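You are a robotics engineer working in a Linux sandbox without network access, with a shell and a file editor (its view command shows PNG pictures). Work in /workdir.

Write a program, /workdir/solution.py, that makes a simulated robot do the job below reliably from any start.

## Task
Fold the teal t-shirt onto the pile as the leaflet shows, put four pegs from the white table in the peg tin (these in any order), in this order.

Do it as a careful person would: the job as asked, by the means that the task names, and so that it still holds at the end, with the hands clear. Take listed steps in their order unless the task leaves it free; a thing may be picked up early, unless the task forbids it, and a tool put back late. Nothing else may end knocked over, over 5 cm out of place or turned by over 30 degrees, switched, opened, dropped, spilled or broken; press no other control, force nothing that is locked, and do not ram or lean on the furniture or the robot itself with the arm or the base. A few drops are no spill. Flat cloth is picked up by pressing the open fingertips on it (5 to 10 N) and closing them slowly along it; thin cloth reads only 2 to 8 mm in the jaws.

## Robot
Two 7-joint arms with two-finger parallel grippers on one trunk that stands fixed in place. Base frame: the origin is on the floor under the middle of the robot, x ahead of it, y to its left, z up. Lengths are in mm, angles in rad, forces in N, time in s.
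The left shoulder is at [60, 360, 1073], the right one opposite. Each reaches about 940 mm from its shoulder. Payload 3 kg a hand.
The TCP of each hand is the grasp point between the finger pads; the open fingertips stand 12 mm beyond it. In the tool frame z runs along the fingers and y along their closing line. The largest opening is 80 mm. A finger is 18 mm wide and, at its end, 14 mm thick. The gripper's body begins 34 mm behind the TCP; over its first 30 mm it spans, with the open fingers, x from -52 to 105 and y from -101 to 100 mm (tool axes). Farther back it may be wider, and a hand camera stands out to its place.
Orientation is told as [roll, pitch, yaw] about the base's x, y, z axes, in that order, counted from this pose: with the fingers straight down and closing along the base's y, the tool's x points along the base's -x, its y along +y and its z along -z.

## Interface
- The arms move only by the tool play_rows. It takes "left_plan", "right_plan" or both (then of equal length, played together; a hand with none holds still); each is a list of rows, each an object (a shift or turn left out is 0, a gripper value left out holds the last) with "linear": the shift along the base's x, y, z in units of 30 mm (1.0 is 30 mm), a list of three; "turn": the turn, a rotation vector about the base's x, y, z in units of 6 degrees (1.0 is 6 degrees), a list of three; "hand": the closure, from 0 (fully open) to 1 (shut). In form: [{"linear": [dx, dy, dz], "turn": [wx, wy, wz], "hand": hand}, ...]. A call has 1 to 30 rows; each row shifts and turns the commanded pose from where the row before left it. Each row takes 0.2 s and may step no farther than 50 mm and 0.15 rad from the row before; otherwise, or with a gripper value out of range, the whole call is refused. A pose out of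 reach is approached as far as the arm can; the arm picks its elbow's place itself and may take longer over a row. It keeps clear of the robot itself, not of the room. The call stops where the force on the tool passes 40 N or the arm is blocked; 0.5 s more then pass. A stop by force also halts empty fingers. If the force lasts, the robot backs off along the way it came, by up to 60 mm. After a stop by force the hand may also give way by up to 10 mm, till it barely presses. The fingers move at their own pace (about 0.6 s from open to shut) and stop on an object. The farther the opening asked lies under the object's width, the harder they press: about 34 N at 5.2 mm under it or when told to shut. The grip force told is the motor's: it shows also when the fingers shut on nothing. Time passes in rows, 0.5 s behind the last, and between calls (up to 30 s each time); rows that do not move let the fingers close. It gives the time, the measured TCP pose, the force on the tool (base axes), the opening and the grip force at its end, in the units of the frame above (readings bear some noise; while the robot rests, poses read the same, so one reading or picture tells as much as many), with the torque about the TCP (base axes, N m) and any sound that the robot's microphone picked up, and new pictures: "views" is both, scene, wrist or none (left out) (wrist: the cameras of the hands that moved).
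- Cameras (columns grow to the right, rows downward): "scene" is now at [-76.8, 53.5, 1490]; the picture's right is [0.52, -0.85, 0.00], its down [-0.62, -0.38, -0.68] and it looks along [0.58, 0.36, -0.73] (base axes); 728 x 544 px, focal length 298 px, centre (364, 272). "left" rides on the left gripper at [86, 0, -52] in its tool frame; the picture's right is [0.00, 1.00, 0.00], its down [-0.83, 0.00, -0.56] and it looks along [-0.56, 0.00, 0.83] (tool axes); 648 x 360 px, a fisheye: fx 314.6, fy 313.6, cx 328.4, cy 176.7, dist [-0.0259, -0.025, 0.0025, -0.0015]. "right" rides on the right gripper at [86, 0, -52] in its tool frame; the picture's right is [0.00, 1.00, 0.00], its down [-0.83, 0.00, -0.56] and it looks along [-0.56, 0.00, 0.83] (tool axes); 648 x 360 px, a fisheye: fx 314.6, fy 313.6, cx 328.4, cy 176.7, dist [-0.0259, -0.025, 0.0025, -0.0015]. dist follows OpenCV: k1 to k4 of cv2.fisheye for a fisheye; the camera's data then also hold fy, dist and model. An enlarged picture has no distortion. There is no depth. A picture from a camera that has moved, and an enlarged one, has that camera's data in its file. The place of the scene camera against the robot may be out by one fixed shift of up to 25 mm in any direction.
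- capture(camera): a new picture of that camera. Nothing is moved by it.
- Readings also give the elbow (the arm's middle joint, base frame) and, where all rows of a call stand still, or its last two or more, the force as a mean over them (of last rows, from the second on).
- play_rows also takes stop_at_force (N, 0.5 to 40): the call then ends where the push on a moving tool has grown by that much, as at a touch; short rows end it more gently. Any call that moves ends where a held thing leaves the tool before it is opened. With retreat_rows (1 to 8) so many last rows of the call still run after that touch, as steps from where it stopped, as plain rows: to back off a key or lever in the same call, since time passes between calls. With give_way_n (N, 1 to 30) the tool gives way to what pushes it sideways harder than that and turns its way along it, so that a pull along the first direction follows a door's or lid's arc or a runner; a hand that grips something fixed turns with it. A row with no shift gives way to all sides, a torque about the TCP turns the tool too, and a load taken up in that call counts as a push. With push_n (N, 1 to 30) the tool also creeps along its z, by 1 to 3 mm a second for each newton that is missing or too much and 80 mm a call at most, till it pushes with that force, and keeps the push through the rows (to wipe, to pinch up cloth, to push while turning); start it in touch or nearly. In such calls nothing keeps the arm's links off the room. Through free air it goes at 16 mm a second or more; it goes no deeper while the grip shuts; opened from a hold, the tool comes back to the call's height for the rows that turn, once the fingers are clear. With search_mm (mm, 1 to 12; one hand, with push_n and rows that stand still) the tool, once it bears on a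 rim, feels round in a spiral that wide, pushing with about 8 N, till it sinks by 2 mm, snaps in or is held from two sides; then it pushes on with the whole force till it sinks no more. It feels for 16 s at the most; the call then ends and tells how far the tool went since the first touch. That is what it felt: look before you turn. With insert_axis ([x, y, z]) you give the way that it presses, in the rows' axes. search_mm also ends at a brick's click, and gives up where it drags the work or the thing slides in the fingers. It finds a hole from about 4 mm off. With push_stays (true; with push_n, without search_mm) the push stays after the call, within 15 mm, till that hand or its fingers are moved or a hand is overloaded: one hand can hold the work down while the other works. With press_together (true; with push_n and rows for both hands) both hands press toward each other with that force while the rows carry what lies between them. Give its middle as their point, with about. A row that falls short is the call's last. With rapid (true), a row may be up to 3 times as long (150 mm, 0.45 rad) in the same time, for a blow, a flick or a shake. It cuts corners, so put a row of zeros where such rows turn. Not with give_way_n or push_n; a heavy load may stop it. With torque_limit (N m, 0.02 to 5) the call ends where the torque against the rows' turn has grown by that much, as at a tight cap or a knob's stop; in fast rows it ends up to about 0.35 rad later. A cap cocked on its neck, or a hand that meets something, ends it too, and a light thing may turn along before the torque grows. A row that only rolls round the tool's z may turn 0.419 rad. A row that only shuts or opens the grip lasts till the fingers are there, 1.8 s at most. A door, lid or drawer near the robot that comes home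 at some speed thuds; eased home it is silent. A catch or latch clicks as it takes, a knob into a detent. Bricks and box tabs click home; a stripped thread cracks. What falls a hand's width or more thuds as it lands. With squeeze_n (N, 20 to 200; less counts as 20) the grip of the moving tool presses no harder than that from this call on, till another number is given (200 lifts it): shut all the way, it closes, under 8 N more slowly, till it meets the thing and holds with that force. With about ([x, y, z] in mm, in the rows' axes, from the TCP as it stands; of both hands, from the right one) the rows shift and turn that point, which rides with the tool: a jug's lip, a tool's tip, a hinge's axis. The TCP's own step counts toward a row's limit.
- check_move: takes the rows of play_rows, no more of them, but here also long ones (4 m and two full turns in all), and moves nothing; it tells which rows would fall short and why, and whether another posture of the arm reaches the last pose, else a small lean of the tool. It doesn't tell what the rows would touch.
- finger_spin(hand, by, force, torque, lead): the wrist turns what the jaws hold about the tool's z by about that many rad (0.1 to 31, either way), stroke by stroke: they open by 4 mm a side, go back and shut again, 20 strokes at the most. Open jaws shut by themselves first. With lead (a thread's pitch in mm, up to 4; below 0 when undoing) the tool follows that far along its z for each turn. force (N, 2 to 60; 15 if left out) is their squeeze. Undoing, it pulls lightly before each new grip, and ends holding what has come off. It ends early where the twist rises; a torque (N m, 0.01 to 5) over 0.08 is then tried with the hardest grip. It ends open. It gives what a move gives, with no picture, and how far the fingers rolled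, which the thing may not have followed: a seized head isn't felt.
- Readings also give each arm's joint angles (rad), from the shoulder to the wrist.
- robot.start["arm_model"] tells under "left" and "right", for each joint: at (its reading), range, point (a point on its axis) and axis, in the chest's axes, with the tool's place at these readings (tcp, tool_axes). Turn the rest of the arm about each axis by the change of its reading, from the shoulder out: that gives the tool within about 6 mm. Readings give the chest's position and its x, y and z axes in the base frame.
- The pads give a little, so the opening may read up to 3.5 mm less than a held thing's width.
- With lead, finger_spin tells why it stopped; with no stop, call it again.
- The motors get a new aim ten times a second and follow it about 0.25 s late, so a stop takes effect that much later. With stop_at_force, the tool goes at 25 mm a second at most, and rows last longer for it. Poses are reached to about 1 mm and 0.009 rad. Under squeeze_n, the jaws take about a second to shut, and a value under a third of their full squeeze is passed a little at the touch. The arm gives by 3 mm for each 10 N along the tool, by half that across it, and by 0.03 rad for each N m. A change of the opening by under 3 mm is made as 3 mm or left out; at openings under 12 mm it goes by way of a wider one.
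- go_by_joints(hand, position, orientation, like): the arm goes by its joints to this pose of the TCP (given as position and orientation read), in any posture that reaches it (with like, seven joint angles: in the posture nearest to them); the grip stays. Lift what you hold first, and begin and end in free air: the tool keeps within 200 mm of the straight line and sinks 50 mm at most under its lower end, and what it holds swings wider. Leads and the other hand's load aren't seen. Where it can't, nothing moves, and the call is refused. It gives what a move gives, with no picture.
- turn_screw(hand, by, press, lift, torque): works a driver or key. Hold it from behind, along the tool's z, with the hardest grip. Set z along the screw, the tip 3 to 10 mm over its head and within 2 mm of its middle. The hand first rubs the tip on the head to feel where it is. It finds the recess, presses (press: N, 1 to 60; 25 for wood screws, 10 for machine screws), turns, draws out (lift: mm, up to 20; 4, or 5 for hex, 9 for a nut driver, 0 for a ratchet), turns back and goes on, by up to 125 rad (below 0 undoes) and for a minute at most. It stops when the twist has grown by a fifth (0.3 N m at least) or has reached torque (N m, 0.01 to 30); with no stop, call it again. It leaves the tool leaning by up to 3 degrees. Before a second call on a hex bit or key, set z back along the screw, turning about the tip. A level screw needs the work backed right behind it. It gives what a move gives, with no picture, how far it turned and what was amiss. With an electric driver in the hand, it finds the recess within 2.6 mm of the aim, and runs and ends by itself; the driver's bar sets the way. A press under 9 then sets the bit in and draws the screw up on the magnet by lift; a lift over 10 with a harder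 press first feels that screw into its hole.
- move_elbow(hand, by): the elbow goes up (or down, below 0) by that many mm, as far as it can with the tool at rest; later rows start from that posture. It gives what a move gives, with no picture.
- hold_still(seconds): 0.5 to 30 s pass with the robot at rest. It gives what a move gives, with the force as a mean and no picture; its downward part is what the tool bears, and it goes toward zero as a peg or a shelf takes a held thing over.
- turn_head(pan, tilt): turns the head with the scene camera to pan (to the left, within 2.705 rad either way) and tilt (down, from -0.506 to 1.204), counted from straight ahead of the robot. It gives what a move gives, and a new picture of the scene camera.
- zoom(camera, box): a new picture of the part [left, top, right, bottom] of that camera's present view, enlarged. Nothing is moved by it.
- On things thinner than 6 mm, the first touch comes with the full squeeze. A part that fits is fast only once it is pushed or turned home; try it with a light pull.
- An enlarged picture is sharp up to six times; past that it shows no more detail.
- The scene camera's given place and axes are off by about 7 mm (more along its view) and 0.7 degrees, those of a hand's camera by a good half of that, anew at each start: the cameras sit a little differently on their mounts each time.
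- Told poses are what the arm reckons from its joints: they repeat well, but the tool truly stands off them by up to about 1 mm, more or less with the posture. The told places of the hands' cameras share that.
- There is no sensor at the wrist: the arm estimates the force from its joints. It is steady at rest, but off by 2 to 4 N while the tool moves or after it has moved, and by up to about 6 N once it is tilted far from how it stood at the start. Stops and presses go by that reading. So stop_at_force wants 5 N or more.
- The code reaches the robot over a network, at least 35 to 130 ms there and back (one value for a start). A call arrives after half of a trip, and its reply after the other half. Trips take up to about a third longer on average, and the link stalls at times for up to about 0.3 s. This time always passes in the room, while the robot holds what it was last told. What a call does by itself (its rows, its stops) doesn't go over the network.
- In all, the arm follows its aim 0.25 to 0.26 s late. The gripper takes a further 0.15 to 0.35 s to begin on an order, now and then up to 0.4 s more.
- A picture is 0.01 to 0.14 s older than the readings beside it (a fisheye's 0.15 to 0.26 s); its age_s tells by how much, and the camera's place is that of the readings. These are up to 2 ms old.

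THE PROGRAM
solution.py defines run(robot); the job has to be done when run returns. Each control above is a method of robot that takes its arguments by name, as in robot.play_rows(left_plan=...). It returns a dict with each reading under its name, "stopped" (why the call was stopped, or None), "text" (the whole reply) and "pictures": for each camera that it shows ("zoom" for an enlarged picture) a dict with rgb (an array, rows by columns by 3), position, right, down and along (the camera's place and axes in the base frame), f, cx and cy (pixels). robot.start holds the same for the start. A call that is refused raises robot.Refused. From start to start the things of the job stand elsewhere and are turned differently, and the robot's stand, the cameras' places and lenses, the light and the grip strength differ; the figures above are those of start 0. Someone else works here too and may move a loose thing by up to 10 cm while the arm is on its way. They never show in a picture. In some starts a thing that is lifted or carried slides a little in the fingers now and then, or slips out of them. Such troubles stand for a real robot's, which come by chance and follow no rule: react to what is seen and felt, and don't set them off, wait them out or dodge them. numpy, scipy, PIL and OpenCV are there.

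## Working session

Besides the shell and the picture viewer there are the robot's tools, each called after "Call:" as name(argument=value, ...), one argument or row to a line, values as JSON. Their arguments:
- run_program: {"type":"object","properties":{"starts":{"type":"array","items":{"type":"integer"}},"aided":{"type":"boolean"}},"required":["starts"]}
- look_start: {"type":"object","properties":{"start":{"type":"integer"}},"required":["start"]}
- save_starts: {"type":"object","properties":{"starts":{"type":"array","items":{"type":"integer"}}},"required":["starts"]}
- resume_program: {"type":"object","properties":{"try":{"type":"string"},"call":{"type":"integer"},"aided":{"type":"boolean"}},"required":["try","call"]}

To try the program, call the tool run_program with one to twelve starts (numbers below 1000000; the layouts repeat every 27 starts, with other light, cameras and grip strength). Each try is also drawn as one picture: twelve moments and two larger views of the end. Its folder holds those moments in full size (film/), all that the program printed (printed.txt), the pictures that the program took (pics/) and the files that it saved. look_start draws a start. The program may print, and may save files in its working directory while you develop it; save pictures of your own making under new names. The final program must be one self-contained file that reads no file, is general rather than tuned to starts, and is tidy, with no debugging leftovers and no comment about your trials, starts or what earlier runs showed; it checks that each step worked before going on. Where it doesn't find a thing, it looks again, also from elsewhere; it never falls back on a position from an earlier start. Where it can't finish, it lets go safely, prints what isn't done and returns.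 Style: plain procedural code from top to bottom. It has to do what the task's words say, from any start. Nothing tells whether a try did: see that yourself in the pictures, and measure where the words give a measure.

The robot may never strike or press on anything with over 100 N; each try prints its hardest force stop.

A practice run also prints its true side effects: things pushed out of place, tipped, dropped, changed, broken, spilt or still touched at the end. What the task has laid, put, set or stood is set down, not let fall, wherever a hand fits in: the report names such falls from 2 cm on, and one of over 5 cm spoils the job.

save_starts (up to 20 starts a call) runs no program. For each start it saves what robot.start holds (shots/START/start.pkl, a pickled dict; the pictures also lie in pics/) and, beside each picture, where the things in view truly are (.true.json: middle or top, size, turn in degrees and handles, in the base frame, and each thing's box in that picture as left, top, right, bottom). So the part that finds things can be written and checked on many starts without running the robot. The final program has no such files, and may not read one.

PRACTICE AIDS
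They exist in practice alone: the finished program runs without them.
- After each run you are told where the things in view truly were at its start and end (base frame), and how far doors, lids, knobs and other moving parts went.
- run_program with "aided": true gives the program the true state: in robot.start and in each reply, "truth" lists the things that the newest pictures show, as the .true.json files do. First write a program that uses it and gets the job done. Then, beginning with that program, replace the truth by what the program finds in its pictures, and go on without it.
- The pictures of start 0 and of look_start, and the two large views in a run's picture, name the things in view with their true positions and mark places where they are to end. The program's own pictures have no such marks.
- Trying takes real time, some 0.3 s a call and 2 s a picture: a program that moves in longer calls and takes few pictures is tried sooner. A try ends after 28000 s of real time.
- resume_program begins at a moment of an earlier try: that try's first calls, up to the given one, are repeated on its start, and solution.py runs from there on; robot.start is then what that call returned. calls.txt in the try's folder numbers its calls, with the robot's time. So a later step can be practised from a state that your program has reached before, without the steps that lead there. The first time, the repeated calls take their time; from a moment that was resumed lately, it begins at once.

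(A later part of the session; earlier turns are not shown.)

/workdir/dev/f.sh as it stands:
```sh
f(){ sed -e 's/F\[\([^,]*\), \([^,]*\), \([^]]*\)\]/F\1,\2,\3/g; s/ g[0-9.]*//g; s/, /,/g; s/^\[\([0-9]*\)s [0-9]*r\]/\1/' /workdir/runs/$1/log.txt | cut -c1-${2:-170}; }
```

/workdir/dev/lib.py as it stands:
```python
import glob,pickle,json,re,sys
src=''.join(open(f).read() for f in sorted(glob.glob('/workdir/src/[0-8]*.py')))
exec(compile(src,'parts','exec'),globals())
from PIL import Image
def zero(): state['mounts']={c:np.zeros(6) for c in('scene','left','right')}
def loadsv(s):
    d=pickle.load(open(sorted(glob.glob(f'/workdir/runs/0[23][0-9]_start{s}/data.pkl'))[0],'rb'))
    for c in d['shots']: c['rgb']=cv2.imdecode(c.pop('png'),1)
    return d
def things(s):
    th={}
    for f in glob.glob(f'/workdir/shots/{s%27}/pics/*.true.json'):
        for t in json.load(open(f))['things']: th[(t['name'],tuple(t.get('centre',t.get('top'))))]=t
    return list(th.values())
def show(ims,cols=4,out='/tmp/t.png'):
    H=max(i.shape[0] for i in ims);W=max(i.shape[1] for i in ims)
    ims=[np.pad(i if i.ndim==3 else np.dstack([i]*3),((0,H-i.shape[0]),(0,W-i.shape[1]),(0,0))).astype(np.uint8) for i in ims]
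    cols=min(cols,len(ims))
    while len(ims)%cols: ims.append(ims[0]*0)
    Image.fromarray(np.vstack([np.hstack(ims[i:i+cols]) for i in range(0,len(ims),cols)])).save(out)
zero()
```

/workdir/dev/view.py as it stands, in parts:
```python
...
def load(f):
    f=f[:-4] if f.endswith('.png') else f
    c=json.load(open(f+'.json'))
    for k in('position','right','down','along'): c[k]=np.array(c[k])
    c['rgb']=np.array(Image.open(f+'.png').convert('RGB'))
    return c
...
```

```bash
cd /workdir; . dev/f.sh; for d in $(ls runs | grep -E '^03[89]' | sort -t t -k3 -n); do echo "== $d $(f $d 200 | grep -m1 spreads | sed 's/.*right/r/') $(f $d 100| grep -oE ' (hem|cuffs|ends) ' | tr -d '\n')"; f $d 300 | grep -E "width|ONPILE|TRUE" | cut -d' ' -f2- | sed 's/corners.*own/own/'; done; cd dev; cat > pile.py <<'E'
from lib import *
S=int(sys.argv[2]); ims=[]
for p in sys.argv[1].split(','):
  for d in sorted(glob.glob('/workdir/runs/'+p)):
    for f in sorted(glob.glob(d+'/pile*.pkl')):
        k=int(f[-6:-4]); notes=[]
        for j in range(k-1,0,-1):
            if os.path.exists(d+'/note%02d.pkl'%j):
                a=pickle.load(open(d+'/note%02d.pkl'%j,'rb'))['a']
                if len(a)==2 and np.shape(a[1])==(7,): notes=[j]; break
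        for j in notes+[k-1,k,k+1]:
            im=cv2.imread(d+'/note%02d.jpg'%j)[...,::-1]
            if j<k: im=im[40:560,150:450] if j in notes else im[230:560,150:450]
            im=cv2.resize(im,(S*im.shape[1]//im.shape[0],S),interpolation=cv2.INTER_AREA).copy(); cv2.putText(im,d.split('start')[-1]+':%d'%j,(2,S-6),0,0.5,(255,255,0),1); notes=notes; ims.append(im)
show([np.hstack(ims[i:i+4]) for i in range(0,len(ims),4)],int(sys.argv[3]) if len(sys.argv)>3 else 2)
E
sed -i '1s/.*/import glob,pickle,json,re,sys,os/' lib.py; python3 pile.py '03[89]*' 200 3
```

```text
== 038_start1 r': (-20,280,0),'left': (-20,280,0)}  ends  hem  hem  hem 
width [150,156,163,170,176,178,178,174,169,164,158,150,140]
TRUE 10 own [[73,81,788],[55,-65,783],[83,-20,786],[24,-23,790]] neck [[115,3,783]] 816.0 yellow [] []
ONPILE edges [10.2,5.2,-2.0,17.2] bulges [9.8,1.8,1.0,4.8] askew 2.9 fill 90.8
== 039_start2 r': (-5,295,5),'left': (-30,270,-5)}  ends  hem  hem  hem 
width [146,162,172,176,178,178,178,174,174,170,164,160,145]
TRUE 10 own [[75,84,783],[50,-82,783],[101,-75,777],[43,-18,791]] neck [[114,21,783]] 830.0 yellow [[1,1,771]] [-1]
ONPILE edges [10.0,8.4,8.2,31.2] bulges [7.0,2.6,0.8,7.8] askew 6.2 fill 83.6
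== 038_start3 r': (-12,285,4),'left': (-28,275,0)}  ends  hem  hem  hem 
width [146,148,156,160,164,167,169,170,168,167,168,164,156]
TRUE 10 own [[30,20,785],[44,-28,789],[55,18,784],[23,-36,796]] neck [[114,3,783]] 821.0 yellow [] []
ONPILE edges [8.2,5.0,11.0,6.4] bulges [4.8,1.0,1.0,5.6] askew 1.3 fill 89.5
== 038_start4 r': (-20,280,0),'left': (-20,280,0)}  ends  hem  hem  hem 
width [152,156,164,169,180,183,181,183,183,181,176,166,156]
TRUE 10 own [[63,60,786],[52,-70,791],[72,-59,785],[62,3,787]] neck [[118,21,783]] 824.0 yellow [[2,2,771]] [0]
ONPILE edges [14.4,16.2,1.0,19.2] bulges [6.6,0.8,1.0,4.8] askew 6.3 fill 85.7
== 038_start5 r': (-5,295,5),'left': (-30,270,-5)}  ends  ends  ends  ends  ends  hem  hem 
== 039_start6 r': (-12,285,4),'left': (-28,275,0)}  ends  hem  ends  ends  ends  hem  hem 
== 038_start7 r': (-20,280,0),'left': (-20,280,0)}  ends  hem  hem  hem 
width [147,152,164,170,172,174,174,176,176,174,168,154,136]
TRUE 12 own [[55,60,789],[59,-52,787],[-21,15,803],[-6,-33,794]] neck [[96,16,783]] 820.0 yellow [] []
ONPILE edges [-4.8,2.0,5.0,1.0] bulges [10.8,1.0,0.0,1.0] askew 5.6 fill 92.0
== 039_start8 r': (-5,295,5),'left': (-30,270,-5)}  ends  hem  cuffs  cuffs  ends  hem  hem 
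== 039_start9 r': (-12,285,4),'left': (-28,275,0)}  ends  hem  hem  hem 
width [152,158,162,168,180,187,186,184,187,185,182,176,162]
TRUE 10 own [[37,80,794],[40,-7,800],[24,-31,797],[89,102,758]] neck [[130,-28,780]] 820.0 yellow [[2,3,771]] [-1]
ONPILE edges [17.2,36.4,8.2,20.0] bulges [3.8,6.6,2.8,3.0] askew 5.7 fill 81.6
== 038_start10 r': (-20,280,0),'left': (-20,280,0)}  ends  hem  hem  hem 
width [148,156,162,166,170,174,177,178,183,181,176,172,166]
TRUE 10 own [[75,58,785],[57,-52,787],[72,-32,789],[64,-11,784]] neck [[110,6,783]] 816.0 yellow [] []
ONPILE edges [3.8,16.2,5.0,13.2] bulges [7.2,0.8,2.0,9.8] askew 4.8 fill 88.2
== 038_start11 r': (-5,295,5),'left': (-30,270,-5)}  ends  hem  hem  hem 
width [152,158,163,166,169,171,170,168,164,158,156,150,142]
TRUE 10 own [[50,100,776],[36,-66,792],[36,32,792],[70,25,783]] neck [[113,-4,783]] 828.0 yellow [] []
ONPILE edges [6.2,20.0,7.0,6.0] bulges [6.8,4.0,0.0,1.0] askew 8.3 fill 85.0
== 039_start12 r': (-12,285,4),'left': (-28,275,0)}  ends  ends  hem  hem  cuffs  hem  hem 
== 039_start13 r': (-20,280,0),'left': (-20,280,0)}  ends  hem  hem  hem 
width [164,174,178,182,186,188,184,182,178,172,172,166,160]
TRUE 11 own [[53,59,783],[51,-68,785],[76,-11,783],[89,104,773]] neck [[123,-26,780]] 819.0 yellow [] []
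ONPILE edges [15.2,32.6,4.0,15.2] bulges [4.8,5.4,1.0,3.8] askew 10.2 fill 84.6
== 038_start14 r': (-5,295,5),'left': (-30,270,-5)}  ends  ends  ends  ends  ends  hem  hem 
== 039_start15 r': (-12,285,4),'left': (-28,275,0)}  ends  hem  hem  hem 
width [154,160,168,178,182,188,190,192,194,184,178,174,164]
TRUE 9 own [[47,89,789],[48,-48,790],[53,-1,796],[39,11,793]] neck [[100,-13,783]] 832.0 yellow [] []
ONPILE edges [-6.0,28.4,4.0,14.4] bulges [7.0,4.6,1.0,2.6] askew 8.9 fill 87.0
== 038_start16 r': (-20,280,0),'left': (-20,280,0)}  ends  hem  hem  hem 
width [152,158,166,176,184,190,190,190,190,184,178,168,160]
TRUE 9 own [[101,95,781],[72,-79,785],[77,-40,790],[63,116,748]] neck [[99,-12,783]] 812.0 yellow [] []
ONPILE edges [-3.0,50.4,1.2,34.4] bulges [6.0,8.6,1.8,3.6] askew 14.4 fill 82.7
== 039_start17 r': (-5,295,5),'left': (-30,270,-5)}  ends  cuffs  ends  cuffs  hem  hem  hem 
== 038_start18 r': (-12,285,4),'left': (-28,275,0)}  ends  hem  hem  hem 
width [152,162,170,174,182,181,180,176,172,166,160,156,150]
TRUE 11 own [[52,121,742],[37,-98,754],[75,-31,782],[87,78,784]] neck [[128,-22,771]] 820.0 yellow [] []
ONPILE edges [18.2,35.0,3.0,23.0] bulges [7.8,1.0,0.0,7.0] askew 2.6 fill 86.3
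== 038_start19 r': (-20,280,0),'left': (-20,280,0)}  ends  hem  hem  hem 
width [148,156,160,172,176,180,181,178,176,174,166,156,144]
TRUE 9 own [[101,98,767],[40,-53,789],[54,-25,795],[77,99,775]] neck [[97,-17,783]] 817.0 yellow [] []
ONPILE edges [-7.8,36.4,10.0,18.8] bulges [6.8,7.6,1.0,5.2] askew 11.5 fill 84.2
== 038_start21 r': (-12,285,4),'left': (-28,275,0)}  ends  hem  hem  hem 
width [148,152,159,164,166,168,168,166,164,158,160,160,155]
TRUE 10 own [[74,98,771],[45,-94,767],[104,-87,770],[84,63,789]] neck [[126,10,775]] 819.0 yellow [] []
ONPILE edges [18.2,36.4,-2.0,38.4] bulges [7.8,6.6,1.0,5.6] askew 1.8 fill 81.2
== 039_start22 r': (-20,280,0),'left': (-20,280,0)}  ends  hem  hem  hem 
width [142,148,152,158,166,164,164,162,160,152,152,157,156]
TRUE 11 own [[52,79,789],[48,-69,791],[93,-36,784],[77,81,790]] neck [[123,-32,786]] 820.0 yellow [] []
ONPILE edges [12.2,29.0,7.2,26.0] bulges [1.8,1.0,1.8,6.0] askew 7.9 fill 84.1
== 039_start23 r': (-5,295,5),'left': (-30,270,-5)}  ends  hem  ends  cuffs  hem  hem  hem 
== 039_start24 r': (-12,285,4),'left': (-28,275,0)}  ends  hem  ends  ends  ends  hem  hem 
== 039_start25 r': (-20,280,0),'left': (-20,280,0)} 
```

View /tmp/t.png

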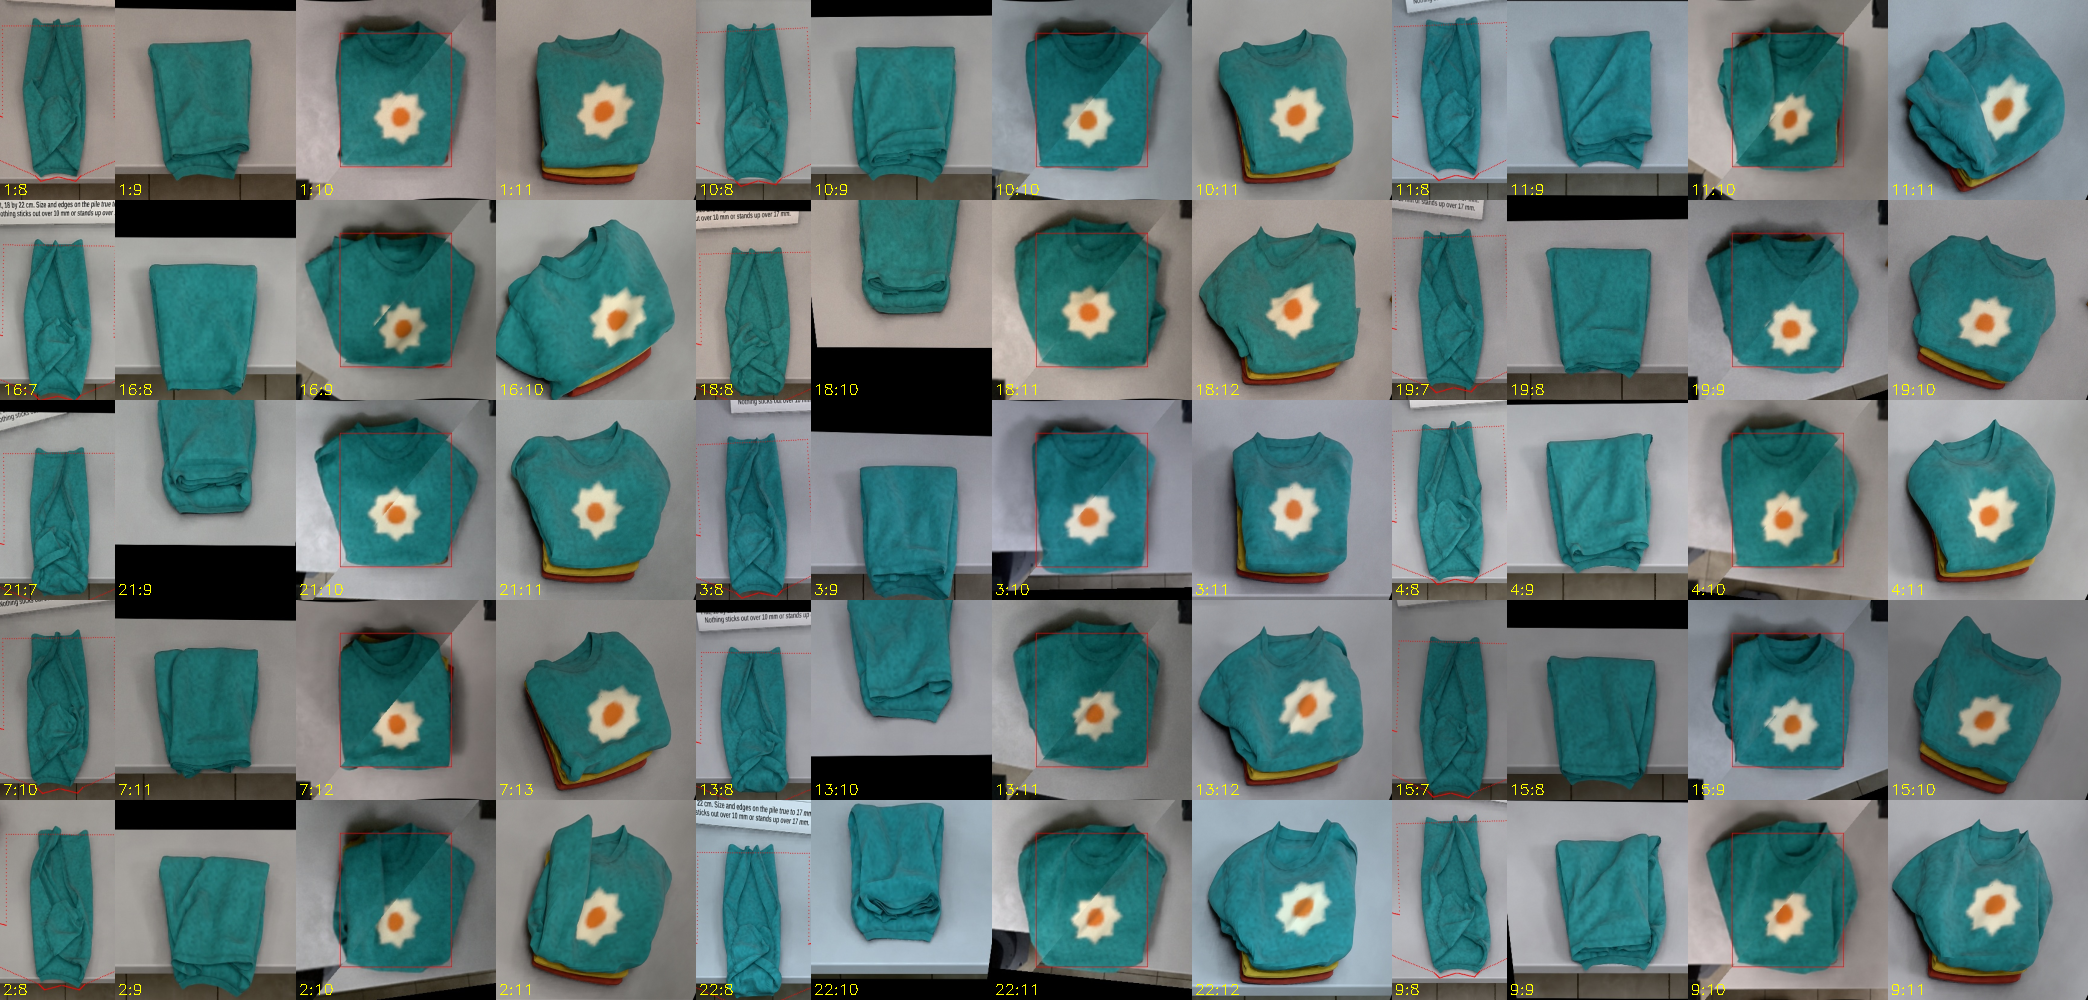

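```bash
cd /workdir/dev; python3 notes.py '038_start5,038_start14,039_start6,039_start8,039_start12,039_start17,039_start23,039_start24' 220 '0,9'
```

```text
(no output)
```

View /tmp/t.png

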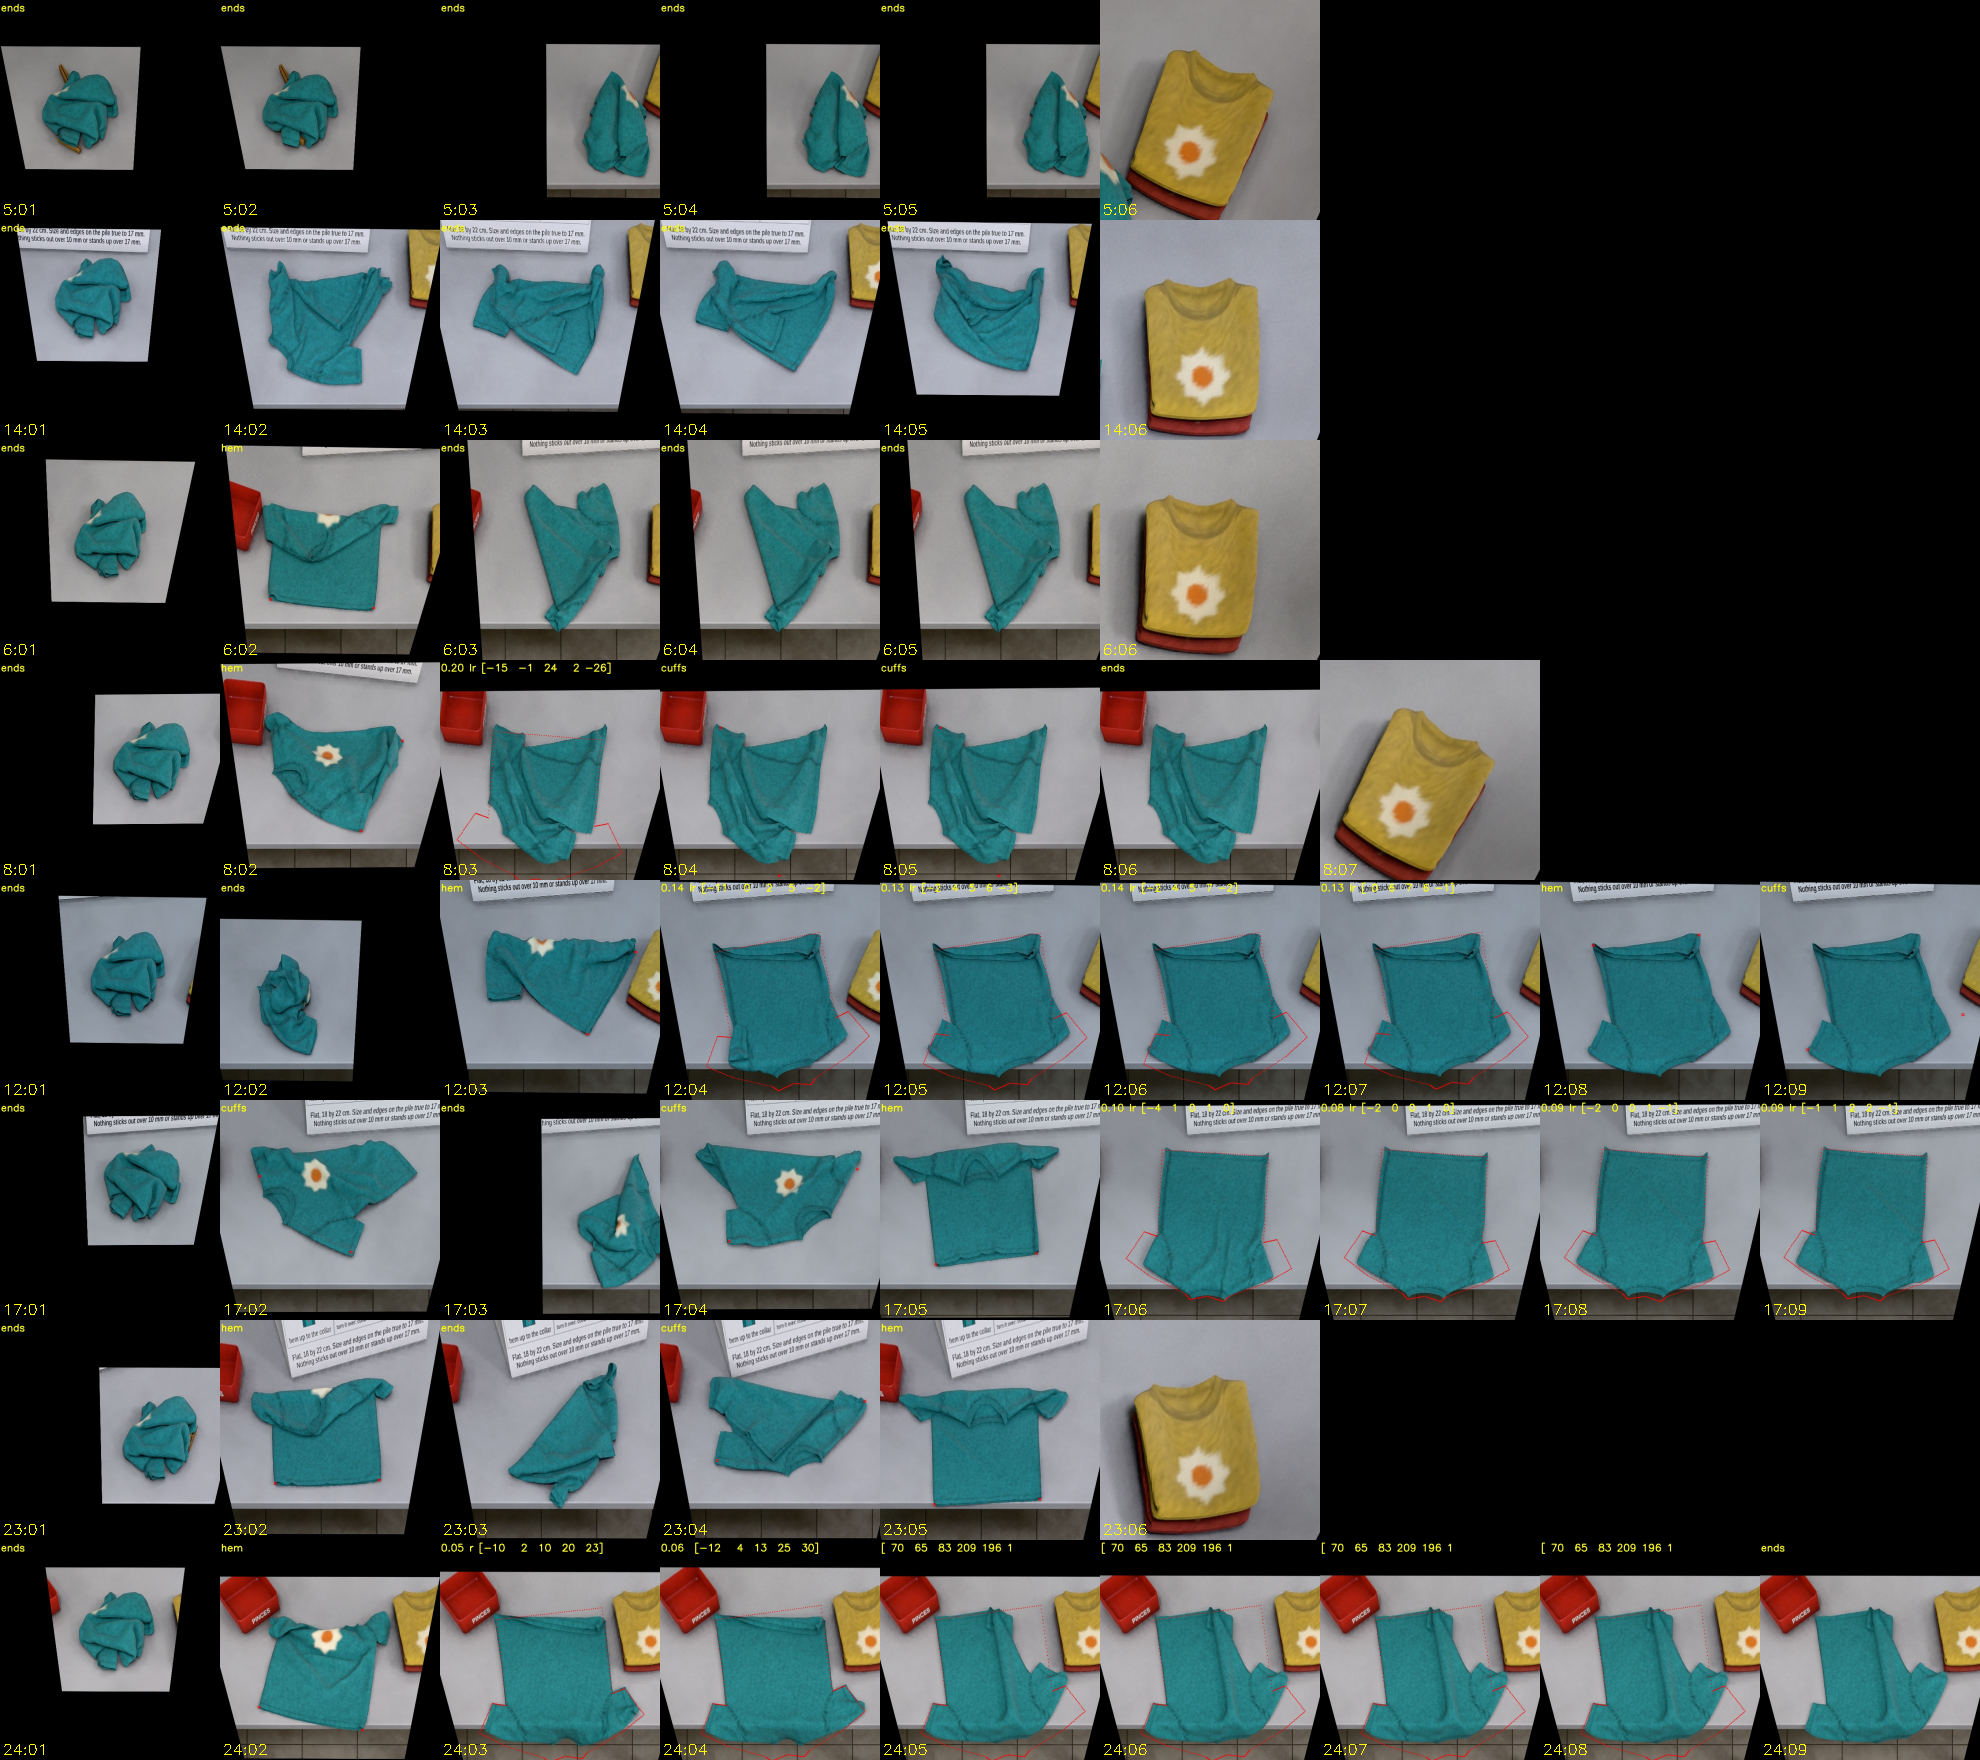

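```bash
cd /workdir; . dev/f.sh; g(){ f $1 400 | sed -e "s/{'own.*//; s/ J\[[^]]*\]//g; s/the force on the tool passed its limit/FORCE/; s/stopped in row/row/; s/(the readings.*//" | awk "/NOTE $2 /,/NOTE $3 /" | cut -c1-150; }; g 038_start5 1 4; echo; g 039_start6 2 5
```

```text
87 NOTE 1 0 ends 
93 #79 l [527,118,880,-20,0,0] F-2.4,-0.2,-1.2 o27.0 
95 #81 l [503,126,772,-20,0,0] F-0.1,-5.3,4.4 o26.3 row 3 (left hand): FORCE at 40 N 
96 #82 l [506,123,772,-20,0,-1] F-2.7,-0.5,4.9 o29.2 row 4 (left hand): FORCE at 40 N 
97 #83 l [503,126,772,-20,0,0] F-0.9,-2.7,12.1 o29.2 
99 #84 l [503,126,772,-20,0,-1] F-1.6,0.3,0.8 o32.0 
100 #85 l [501,126,873,-20,0,0] F-0.8,-2.5,-2.1 o32.0 
102 #86 l [501,126,881,-20,0,0] F-1.7,-2.7,-2.0 o28.1 
103 #88 l [508,123,772,-20,0,0] F-2.9,-0.2,3.6 o32.0 row 3 (left hand): FORCE at 40 N 
105 #89 l [510,121,772,-20,1,-1] F-1.3,-1.1,2.4 o32.0 row 4 (left hand): FORCE at 40 N 
106 #90 l [507,122,771,-20,1,-1] F-2.3,-1.8,18.9 o32.0 
106 #91 l [507,122,771,-20,0,0] F-3.4,-0.1,18.3 o32.0 
108 #92 l [504,123,873,-20,0,0] F-1.5,-0.9,-2.0 o32.0 
109 #93 l [506,124,880,-20,0,0] F-2.5,-3.8,-1.9 o28.1 
111 #95 l [509,110,770,-20,0,0] F-2.0,0.4,19.7 o35.3 
112 #96 l [511,109,771,-20,0,0] F-4.1,-0.2,9.2 o34.9 row 4 (left hand): FORCE at 40 N 
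113 #97 l [509,110,771,-20,1,0] F0.4,-1.9,14.6 o34.9 
114 #98 l [509,112,770,-20,1,0] F0.8,-1.0,15.7 o32.4 
115 #99 l [507,113,875,-20,0,0] F-1.5,-2.3,-1.8 o32.0 
118 #100 l [390,599,1100,0,0,0] F-0.5,-0.7,0.3 o32.0 
118 NOTE 2 0 ends 
124 #106 l [571,188,879,-75,0,0] F-2.3,1.2,-0.5 o28.1 
125 #108 l [566,185,765,-75,0,0] F-2.2,-3.0,1.7 o28.1 
126 #109 l [567,186,758,-75,0,0] F-4.2,-0.7,11.6 o28.1 
132 #110 l [567,186,758,-75,1,0] F-3.7,0.1,12.4 o2.9 
132 #111 l [565,186,760,-75,0,1] F-0.4,-2.6,0.0 o2.2 
136 #112 l [533,92,1300,-90,0,0] F-1.9,-1.9,-1.8 o2.2 
138 #113 l [504,332,1299,-90,0,0] F0.8,-0.9,0.2 o2.2 
144 #117 r [695,129,881,28,2,1] F-1.7,-1.6,-0.3 o79.9 
146 #119 r [695,132,789,27,3,2] F-1.7,0.4,-1.4 o40.0 
148 #120 r [695,130,756,27,5,4] F-1.6,-0.3,-1.3 o40.0 
149 #121 r [695,130,756,27,5,4] F-1.7,-0.2,-1.6 o15.8 
150 #122 r [695,130,797,27,5,4] F-2.7,-0.3,-2.4 o15.8 
155 #123 r [480,-456,799,-12,0,0] F-1.5,1.2,-0.4 o15.8 
157 #124 r [480,-456,757,-12,0,0] F-1.8,0.3,1.5 o15.8 
158 #125 r [480,-456,755,-12,0,0] F0.9,0.2,0.4 o29.5 
160 #126 r [480,-456,830,-12,0,0] F-2.8,0.5,-1.8 o29.5 
162 #127 r [390,-600,1100,0,0,0] F-1.0,-0.8,-1.7 o29.5 
167 #131 l [502,-214,1301,-90,12,-15] F-2.9,-2.2,-1.8 o0.7 row 17 (left hand): the held thing left the tool; the commanded pose is now the measured on
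168 #132 l [502,-213,1301,-90,12,-15] F-1.6,-2.4,-2.1 o31.7 
169 #133 l [502,-213,1301,-90,12,-15] F-1.6,-2.4,-2.0 o31.7 
173 #134 l [389,600,1100,0,0,0] F-2.4,-1.6,0.7 o31.7 
178 #139 r [480,-456,880,-10,0,0] F-1.2,0.7,-0.2 o79.6 
179 #141 r [480,-456,790,-13,0,0] F-1.3,-0.6,-1.9 o39.6 
181 #142 r [481,-456,756,-13,0,0] F-3.4,-0.3,0.2 o39.6 
182 #143 r [481,-456,756,-13,0,0] F-3.3,-0.3,0.2 o15.5 
183 #144 r [480,-456,798,-13,0,0] F-2.4,0.1,-2.3 o15.5 
187 #145 r [460,-39,798,39,0,0] F-3.2,1.1,-0.1 o15.5 
189 #146 r [461,-39,756,39,0,0] F-2.1,0.4,1.4 o15.5 
190 #147 r [461,-40,755,39,0,0] F-2.5,-0.3,-0.8 o29.5 
192 #148 r [461,-40,831,39,0,0] F-0.7,0.3,-1.6 o29.5 
195 #149 r [389,-600,1100,0,0,0] F-3.0,-0.1,0.1 o29.5 
201 #153 l [458,-42,880,-139,0,0] F-2.3,0.3,-0.7 o79.6 
204 #155 l [458,-42,791,-141,0,0] F-2.1,-1.2,-0.9 o40.3 
206 #156 l [457,-41,756,-141,0,0] F-1.6,-2.3,-0.7 o40.3 
207 #157 l [457,-41,756,-141,0,0] F-1.5,-2.2,-0.5 o15.5 
208 #158 l [457,-41,797,-141,0,0] F-0.8,-0.6,-1.1 o15.5 
213 #159 l [617,432,799,7,0,0] F-1.7,-1.1,-0.3 o15.5 
215 #160 l [616,432,756,8,0,0] F-1.1,-2.2,2.3 o15.5 row 1 (left hand): the force on the tool changed by as much as was asked; the commanded pose now l
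217 #161 l [616,432,756,8,0,0] F-1.2,-2.2,2.2 o29.5 
218 #162 l [616,432,830,8,0,0] F-1.2,-0.8,-1.5 o29.5 
220 #163 l [390,600,1100,0,0,0] F0.3,-2.1,-1.1 o29.5 
222 NOTE 3 0 ends 
229 #170 l [700,-188,881,-40,11,-10] F-3.0,-0.9,-1.3 o29.5 
234 #172 l [390,600,1098,0,0,0] F-2.6,-2.3,-0.3 o29.5 
234 NOTE 4 0 ends 

160 NOTE 2 0 hem 
164 #115 r [524,-232,880,85,0,0] F0.5,-1.9,0.0 o28.6 
166 #117 r [522,-221,764,85,0,0] F0.3,-3.1,0.2 o24.4 
167 #118 r [523,-220,754,85,0,0] F-1.8,-1.9,8.0 o24.2 
168 #119 r [523,-220,754,85,1,0] F-0.5,-2.6,6.9 o2.1 
169 #120 r [520,-221,763,85,0,0] F0.4,-0.4,0.7 o2.1 
172 #121 l [550,77,879,-95,0,0] F1.7,-1.5,-1.2 o27.8 
175 #123 l [551,73,765,-94,0,0] F-0.3,0.8,-0.2 o23.9 
176 #124 l [552,72,754,-95,0,0] F-1.0,-1.1,5.6 o23.7 
177 #125 l [553,72,754,-95,0,0] F0.9,-2.1,5.6 o2.1 
178 #126 l [551,73,764,-95,0,0] F-0.1,-0.8,0.2 o2.1 
181 #127 l [598,42,1200,-90,0,0] F-1.5,-0.3,-1.5 o2.1 r [599,-243,1200,90,0,0] F1.7,-0.6,-0.5 o2.1 
182 #128 l [599,52,1200,-90,0,0] F-1.5,-0.6,-1.9 o2.1 r [599,-252,1200,90,0,0] F0.3,0.6,1.1 o2.1 
183 #129 l [600,57,1200,-90,0,0] F0.2,0.7,0.8 o2.1 r [598,-257,1200,90,0,0] F0.1,1.3,-2.0 o2.1 
190 #131 l [522,51,775,-1,0,0] F1.8,1.1,1.8 o2.1 r [836,51,776,180,36,19] F-2.6,0.3,0.2 o2.1 
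191 #132 l [521,51,775,0,0,0] F-0.3,0.7,0.9 o32.0 r [836,50,775,180,36,19] F0.2,-0.7,-0.5 o32.2 
192 #133 l [521,51,880,0,0,0] F-0.2,0.8,-0.4 o32.0 r [836,49,880,180,36,19] F0.9,-1.3,-0.5 o32.2 
198 #134 l [389,601,1098,0,0,0] F-0.8,0.5,-1.9 o32.0 r [390,-601,1099,0,0,0] F0.1,-0.4,0.0 o32.2 
204 #136 r [521,67,881,0,0,0] F-1.7,-1.4,-0.9 o28.1 
205 #138 r [568,88,764,0,0,0] F0.0,-1.0,0.2 o24.2 
206 #139 r [568,89,756,0,1,0] F1.1,-2.3,9.0 o24.2 
207 #140 r [568,89,757,0,0,0] F0.4,-1.0,11.0 o1.8 
208 #141 r [566,88,762,0,0,0] F1.2,-0.2,0.3 o1.8 
210 #142 r [603,-98,785,35,0,0] F0.4,0.6,0.4 o1.8 
215 #143 l [835,66,880,-21,10,-4] F-0.2,0.3,-0.4 o28.1 
219 #145 l [390,600,1102,0,0,0] F0.0,0.6,-1.3 o28.1 
221 #146 r [659,-250,820,35,0,0] F1.0,0.1,0.6 o1.8 
222 #147 r [659,-249,820,35,0,0] F1.0,0.0,0.6 o31.7 
223 #148 r [658,-249,880,35,0,0] F0.7,0.1,0.1 o31.7 
226 #149 r [390,-599,1100,0,0,0] F0.4,0.0,0.2 o31.7 
228 NOTE 3 0 ends 
234 #156 r [880,-264,880,7,10,1] F0.4,-0.8,0.7 o27.8 
238 #158 r [391,-600,1099,0,1,0] F1.0,-1.1,0.4 o27.8 
238 NOTE 4 0 ends 
245 #164 r [880,-51,881,20,25,9] F-0.8,-2.3,0.6 o27.8 
249 #166 r [391,-600,1101,0,1,0] F0.9,0.5,-0.3 o27.8 
249 NOTE 5 0 ends 
```

```bash
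cd /workdir; cat >> dev/f.sh <<'E'
g(){ f $1 400 | sed -e "s/{'own.*//; s/ J\[[^]]*\]//g; s/the force on the tool passed its limit/FORCE/; s/stopped in row/row/; s/(the readings.*//; s/ F[-0-9.]*,[-0-9.]*,/ F/g; s/^[0-9]* #/#/" | awk "/NOTE $2 /,/NOTE $3 /" | grep -v '\[3[89][0-9],-\?[56][09][0-9],1[01]' | cut -c1-${4:-130}; }
E
. dev/f.sh; g 039_start8 4 6; echo; g 039_start12 3 4; g 039_start12 8 9; echo; g 039_start17 2 3; echo; g 039_start24 2 3; g 039_start24 5 6
```

```text
260 NOTE 4 0 cuffs 
#176 r [332,-100,880,21,0,0] F-1.3 o28.0 
270 NOTE 5 0 cuffs 
#184 r [332,-99,881,22,0,-1] F-0.4 o28.0 
279 NOTE 6 0 ends 

204 NOTE 3 0 hem 
#143 l [615,-112,881,-30,0,0] F-0.1 o27.8 
#145 l [624,-119,764,-30,0,0] F1.0 o23.8 
#146 l [624,-119,755,-30,0,0] F4.5 o23.8 
#147 l [624,-118,755,-30,0,0] F4.5 o2.3 
#148 l [623,-118,764,-31,0,0] F-0.1 o2.3 
#149 l [651,-111,785,-35,0,0] F-0.1 o2.3 
#150 r [859,-258,880,7,4,0] F0.7 o27.9 
#152 r [866,-253,764,8,10,1] F-0.5 o24.1 
#153 r [868,-252,759,7,10,1] F7.8 o24.1 
#154 r [868,-251,759,7,10,2] F9.2 o2.0 
#155 r [864,-253,760,7,10,1] F0.9 o2.0 
#156 l [646,123,1199,-90,0,0] F-1.7 o2.3 r [647,-123,1200,90,0,0] F-0.8 o1.8 
#157 l [647,134,1200,-90,0,0] F-0.9 o2.3 r [647,-133,1200,90,0,0] F-1.0 o1.8 
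#158 l [648,143,1200,-90,0,0] F0.1 o2.3 r [647,-144,1200,90,0,0] F0.5 o1.8 
#159 l [646,153,1201,-90,0,0] F-0.5 o2.3 r [647,-153,1200,90,0,0] F0.2 o1.8 
#160 l [647,157,1200,-90,0,0] F-0.2 o2.3 r [647,-157,1200,90,0,0] F0.3 o1.8 
#162 l [790,158,834,-90,3,-1] F0.3 o2.3 r [790,-158,835,90,4,1] F-0.1 o1.8 
#163 l [857,157,779,-90,10,-3] F0.1 o2.3 r [858,-158,780,90,11,3] F-0.5 o1.8 
#164 l [857,158,779,-90,11,-3] F0.2 o32.4 r [858,-158,780,90,11,3] F0.2 o31.9 
#165 l [857,158,879,-90,11,-3] F-0.1 o32.4 r [858,-158,879,90,11,3] F-0.3 o31.9 
250 NOTE 4 [668.0,-34.4,190.7,0.0,400.0] 0.1 lr [-11,0,2,5,-2] 
317 NOTE 8 0 hem 
#209 r [846,115,895,30,35,23] F1.1 o27.8  right hand out of reach,approrow 21 (row 21: the arm is stretched; short by 23.0 mm and 
329 NOTE 9 0 cuffs 

226 NOTE 2 0 cuffs 
#159 r [527,-64,880,51,0,0] F0.5 o28.0 
#161 r [518,-62,765,50,0,0] F-0.6 o24.0 
#162 r [518,-61,754,50,0,0] F7.5 o24.0 
#163 r [519,-61,755,50,0,0] F6.5 o4.5 
#164 r [517,-60,764,50,0,0] F0.0 o4.5 
#165 l [754,211,880,-130,0,0] F0.5 o28.0 
#167 l [696,189,764,-129,0,0] F0.0 o24.0 
#168 l [696,189,755,-130,0,0] F5.0 o23.8 
#169 l [696,188,755,-130,0,0] F5.7 o0.0 
#170 l [694,190,764,-129,0,0] F0.2 o0.0 
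#171 l [694,190,764,-129,0,0] F0.5 o32.0 
#172 l [694,190,880,-129,0,0] F-0.8 o32.0 
#173 l [696,188,880,-130,0,0] F-0.1 o28.0 
#175 l [695,199,762,-129,0,0] F0.7 o28.0 
#176 l [697,199,755,-130,0,0] F6.7 o26.5 
#177 l [697,198,755,-130,0,0] F5.8 o1.8 
#178 l [694,199,762,-130,0,0] F-0.7 o1.0 
#179 l [553,152,1100,-90,0,0] F-0.6 o1.0 r [552,-151,1100,90,0,0] F-0.3 o4.2 
#180 l [554,163,1100,-90,0,0] F-0.3 o1.0 r [554,-162,1100,90,0,0] F0.3 o4.2 
#181 l [554,172,1100,-90,0,0] F-1.1 o1.0 r [553,-172,1100,90,0,0] F-0.4 o4.2 
#182 l [552,183,1100,-90,0,0] F-0.6 o1.0 r [553,-182,1100,90,0,0] F0.0 o4.2 
#183 l [553,193,1100,-90,0,0] F-0.5 o1.0 r [553,-192,1100,90,0,0] F-0.7 o4.2 
#184 l [553,201,1100,-90,0,0] F0.1 o1.0 r [553,-202,1101,90,0,0] F0.6 o4.2 
#185 l [553,213,1100,-90,0,0] F-0.4 o1.0 r [553,-212,1100,90,0,0] F0.1 o4.2 
#186 l [553,222,1100,-90,0,0] F-1.0 o1.0 r [553,-222,1100,90,0,0] F0.7 o4.2 
#187 l [552,232,1100,-90,0,0] F-1.5 o1.0 r [553,-233,1100,90,0,0] F0.2 o4.2 
#188 l [553,243,1100,-90,0,0] F-0.9 o1.0 r [552,-242,1100,90,0,0] F-0.9 o4.2 
#189 l [553,252,1100,-90,0,0] F-0.2 o1.0 r [554,-252,1100,90,0,0] F1.3 o4.2 
#190 l [553,260,1101,-90,0,0] F0.8 o1.0 r [553,-260,1100,90,0,0] F0.2 o4.2 
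#191 l [725,260,835,-90,0,0] F0.4 o1.0 r [725,-260,834,90,0,0] F1.3 o4.2 
#192 l [792,259,780,-90,0,0] F-0.8 o1.0 r [792,-260,779,90,0,0] F-0.3 o4.2 
#193 l [793,259,780,-90,0,0] F-0.7 o32.0 r [792,-260,779,90,0,0] F0.0 o32.2 
#194 l [793,259,879,-90,0,0] F0.4 o32.0 r [792,-260,881,90,0,0] F-0.1 o32.2 
301 NOTE 3 0 ends 

113 NOTE 2 0 hem 
#89 r [362,-76,881,78,0,0] F0.2 o28.5 
#91 r [397,-80,763,78,0,0] F-1.2 o24.4 
#92 r [396,-80,754,78,0,0] F5.0 o24.4 
#93 r [396,-80,754,78,0,0] F5.2 o2.2 
#94 r [396,-80,764,78,0,0] F-0.7 o2.2 
#95 l [430,232,881,-102,0,0] F0.2 o27.8 
#97 l [428,220,764,-102,0,0] F-1.0 o23.7 
#98 l [429,220,754,-102,0,0] F7.4 o23.3 
#99 l [429,220,754,-103,1,0] F7.6 o2.6 
#100 l [427,221,764,-102,0,0] F0.0 o2.6 
#101 l [503,166,1200,-90,0,0] F-0.9 o2.6 r [503,-126,1200,90,0,0] F-1.7 o2.2 
#102 l [503,176,1200,-90,0,0] F0.5 o2.6 r [503,-136,1200,90,0,0] F-1.0 o2.2 
#103 l [503,178,1200,-90,0,0] F0.8 o2.6 r [503,-138,1200,90,0,0] F-1.3 o2.2 
#105 l [615,175,835,-90,0,0] F-1.4 o2.6 r [615,-136,834,90,0,0] F-2.0 o2.2 
#106 l [683,173,780,-90,0,0] F0.6 o2.6 r [683,-133,779,90,0,0] F-1.5 o2.2 
#107 l [683,173,780,-90,0,0] F0.6 o32.6 r [683,-133,779,89,0,0] F-1.6 o32.2 
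#108 l [683,174,880,-90,0,0] F-0.1 o32.6 r [682,-133,880,90,0,0] F-0.5 o32.2 
153 NOTE 3 [487.9,-3.7,186.4,0.0,400.0] 0.1 r [-10,2,10,20,23] 
188 NOTE 5 [491.7,-5.1,187.8,0.0,400.0] [70,65,83,209,196,155,103] 
#132 r [425,-251,880,7,0,0] F-1.3 o29.2 
194 NOTE 6 [491.7,-5.1,187.8,0.0,400.0] [70,65,83,209,196,155,103] 
```

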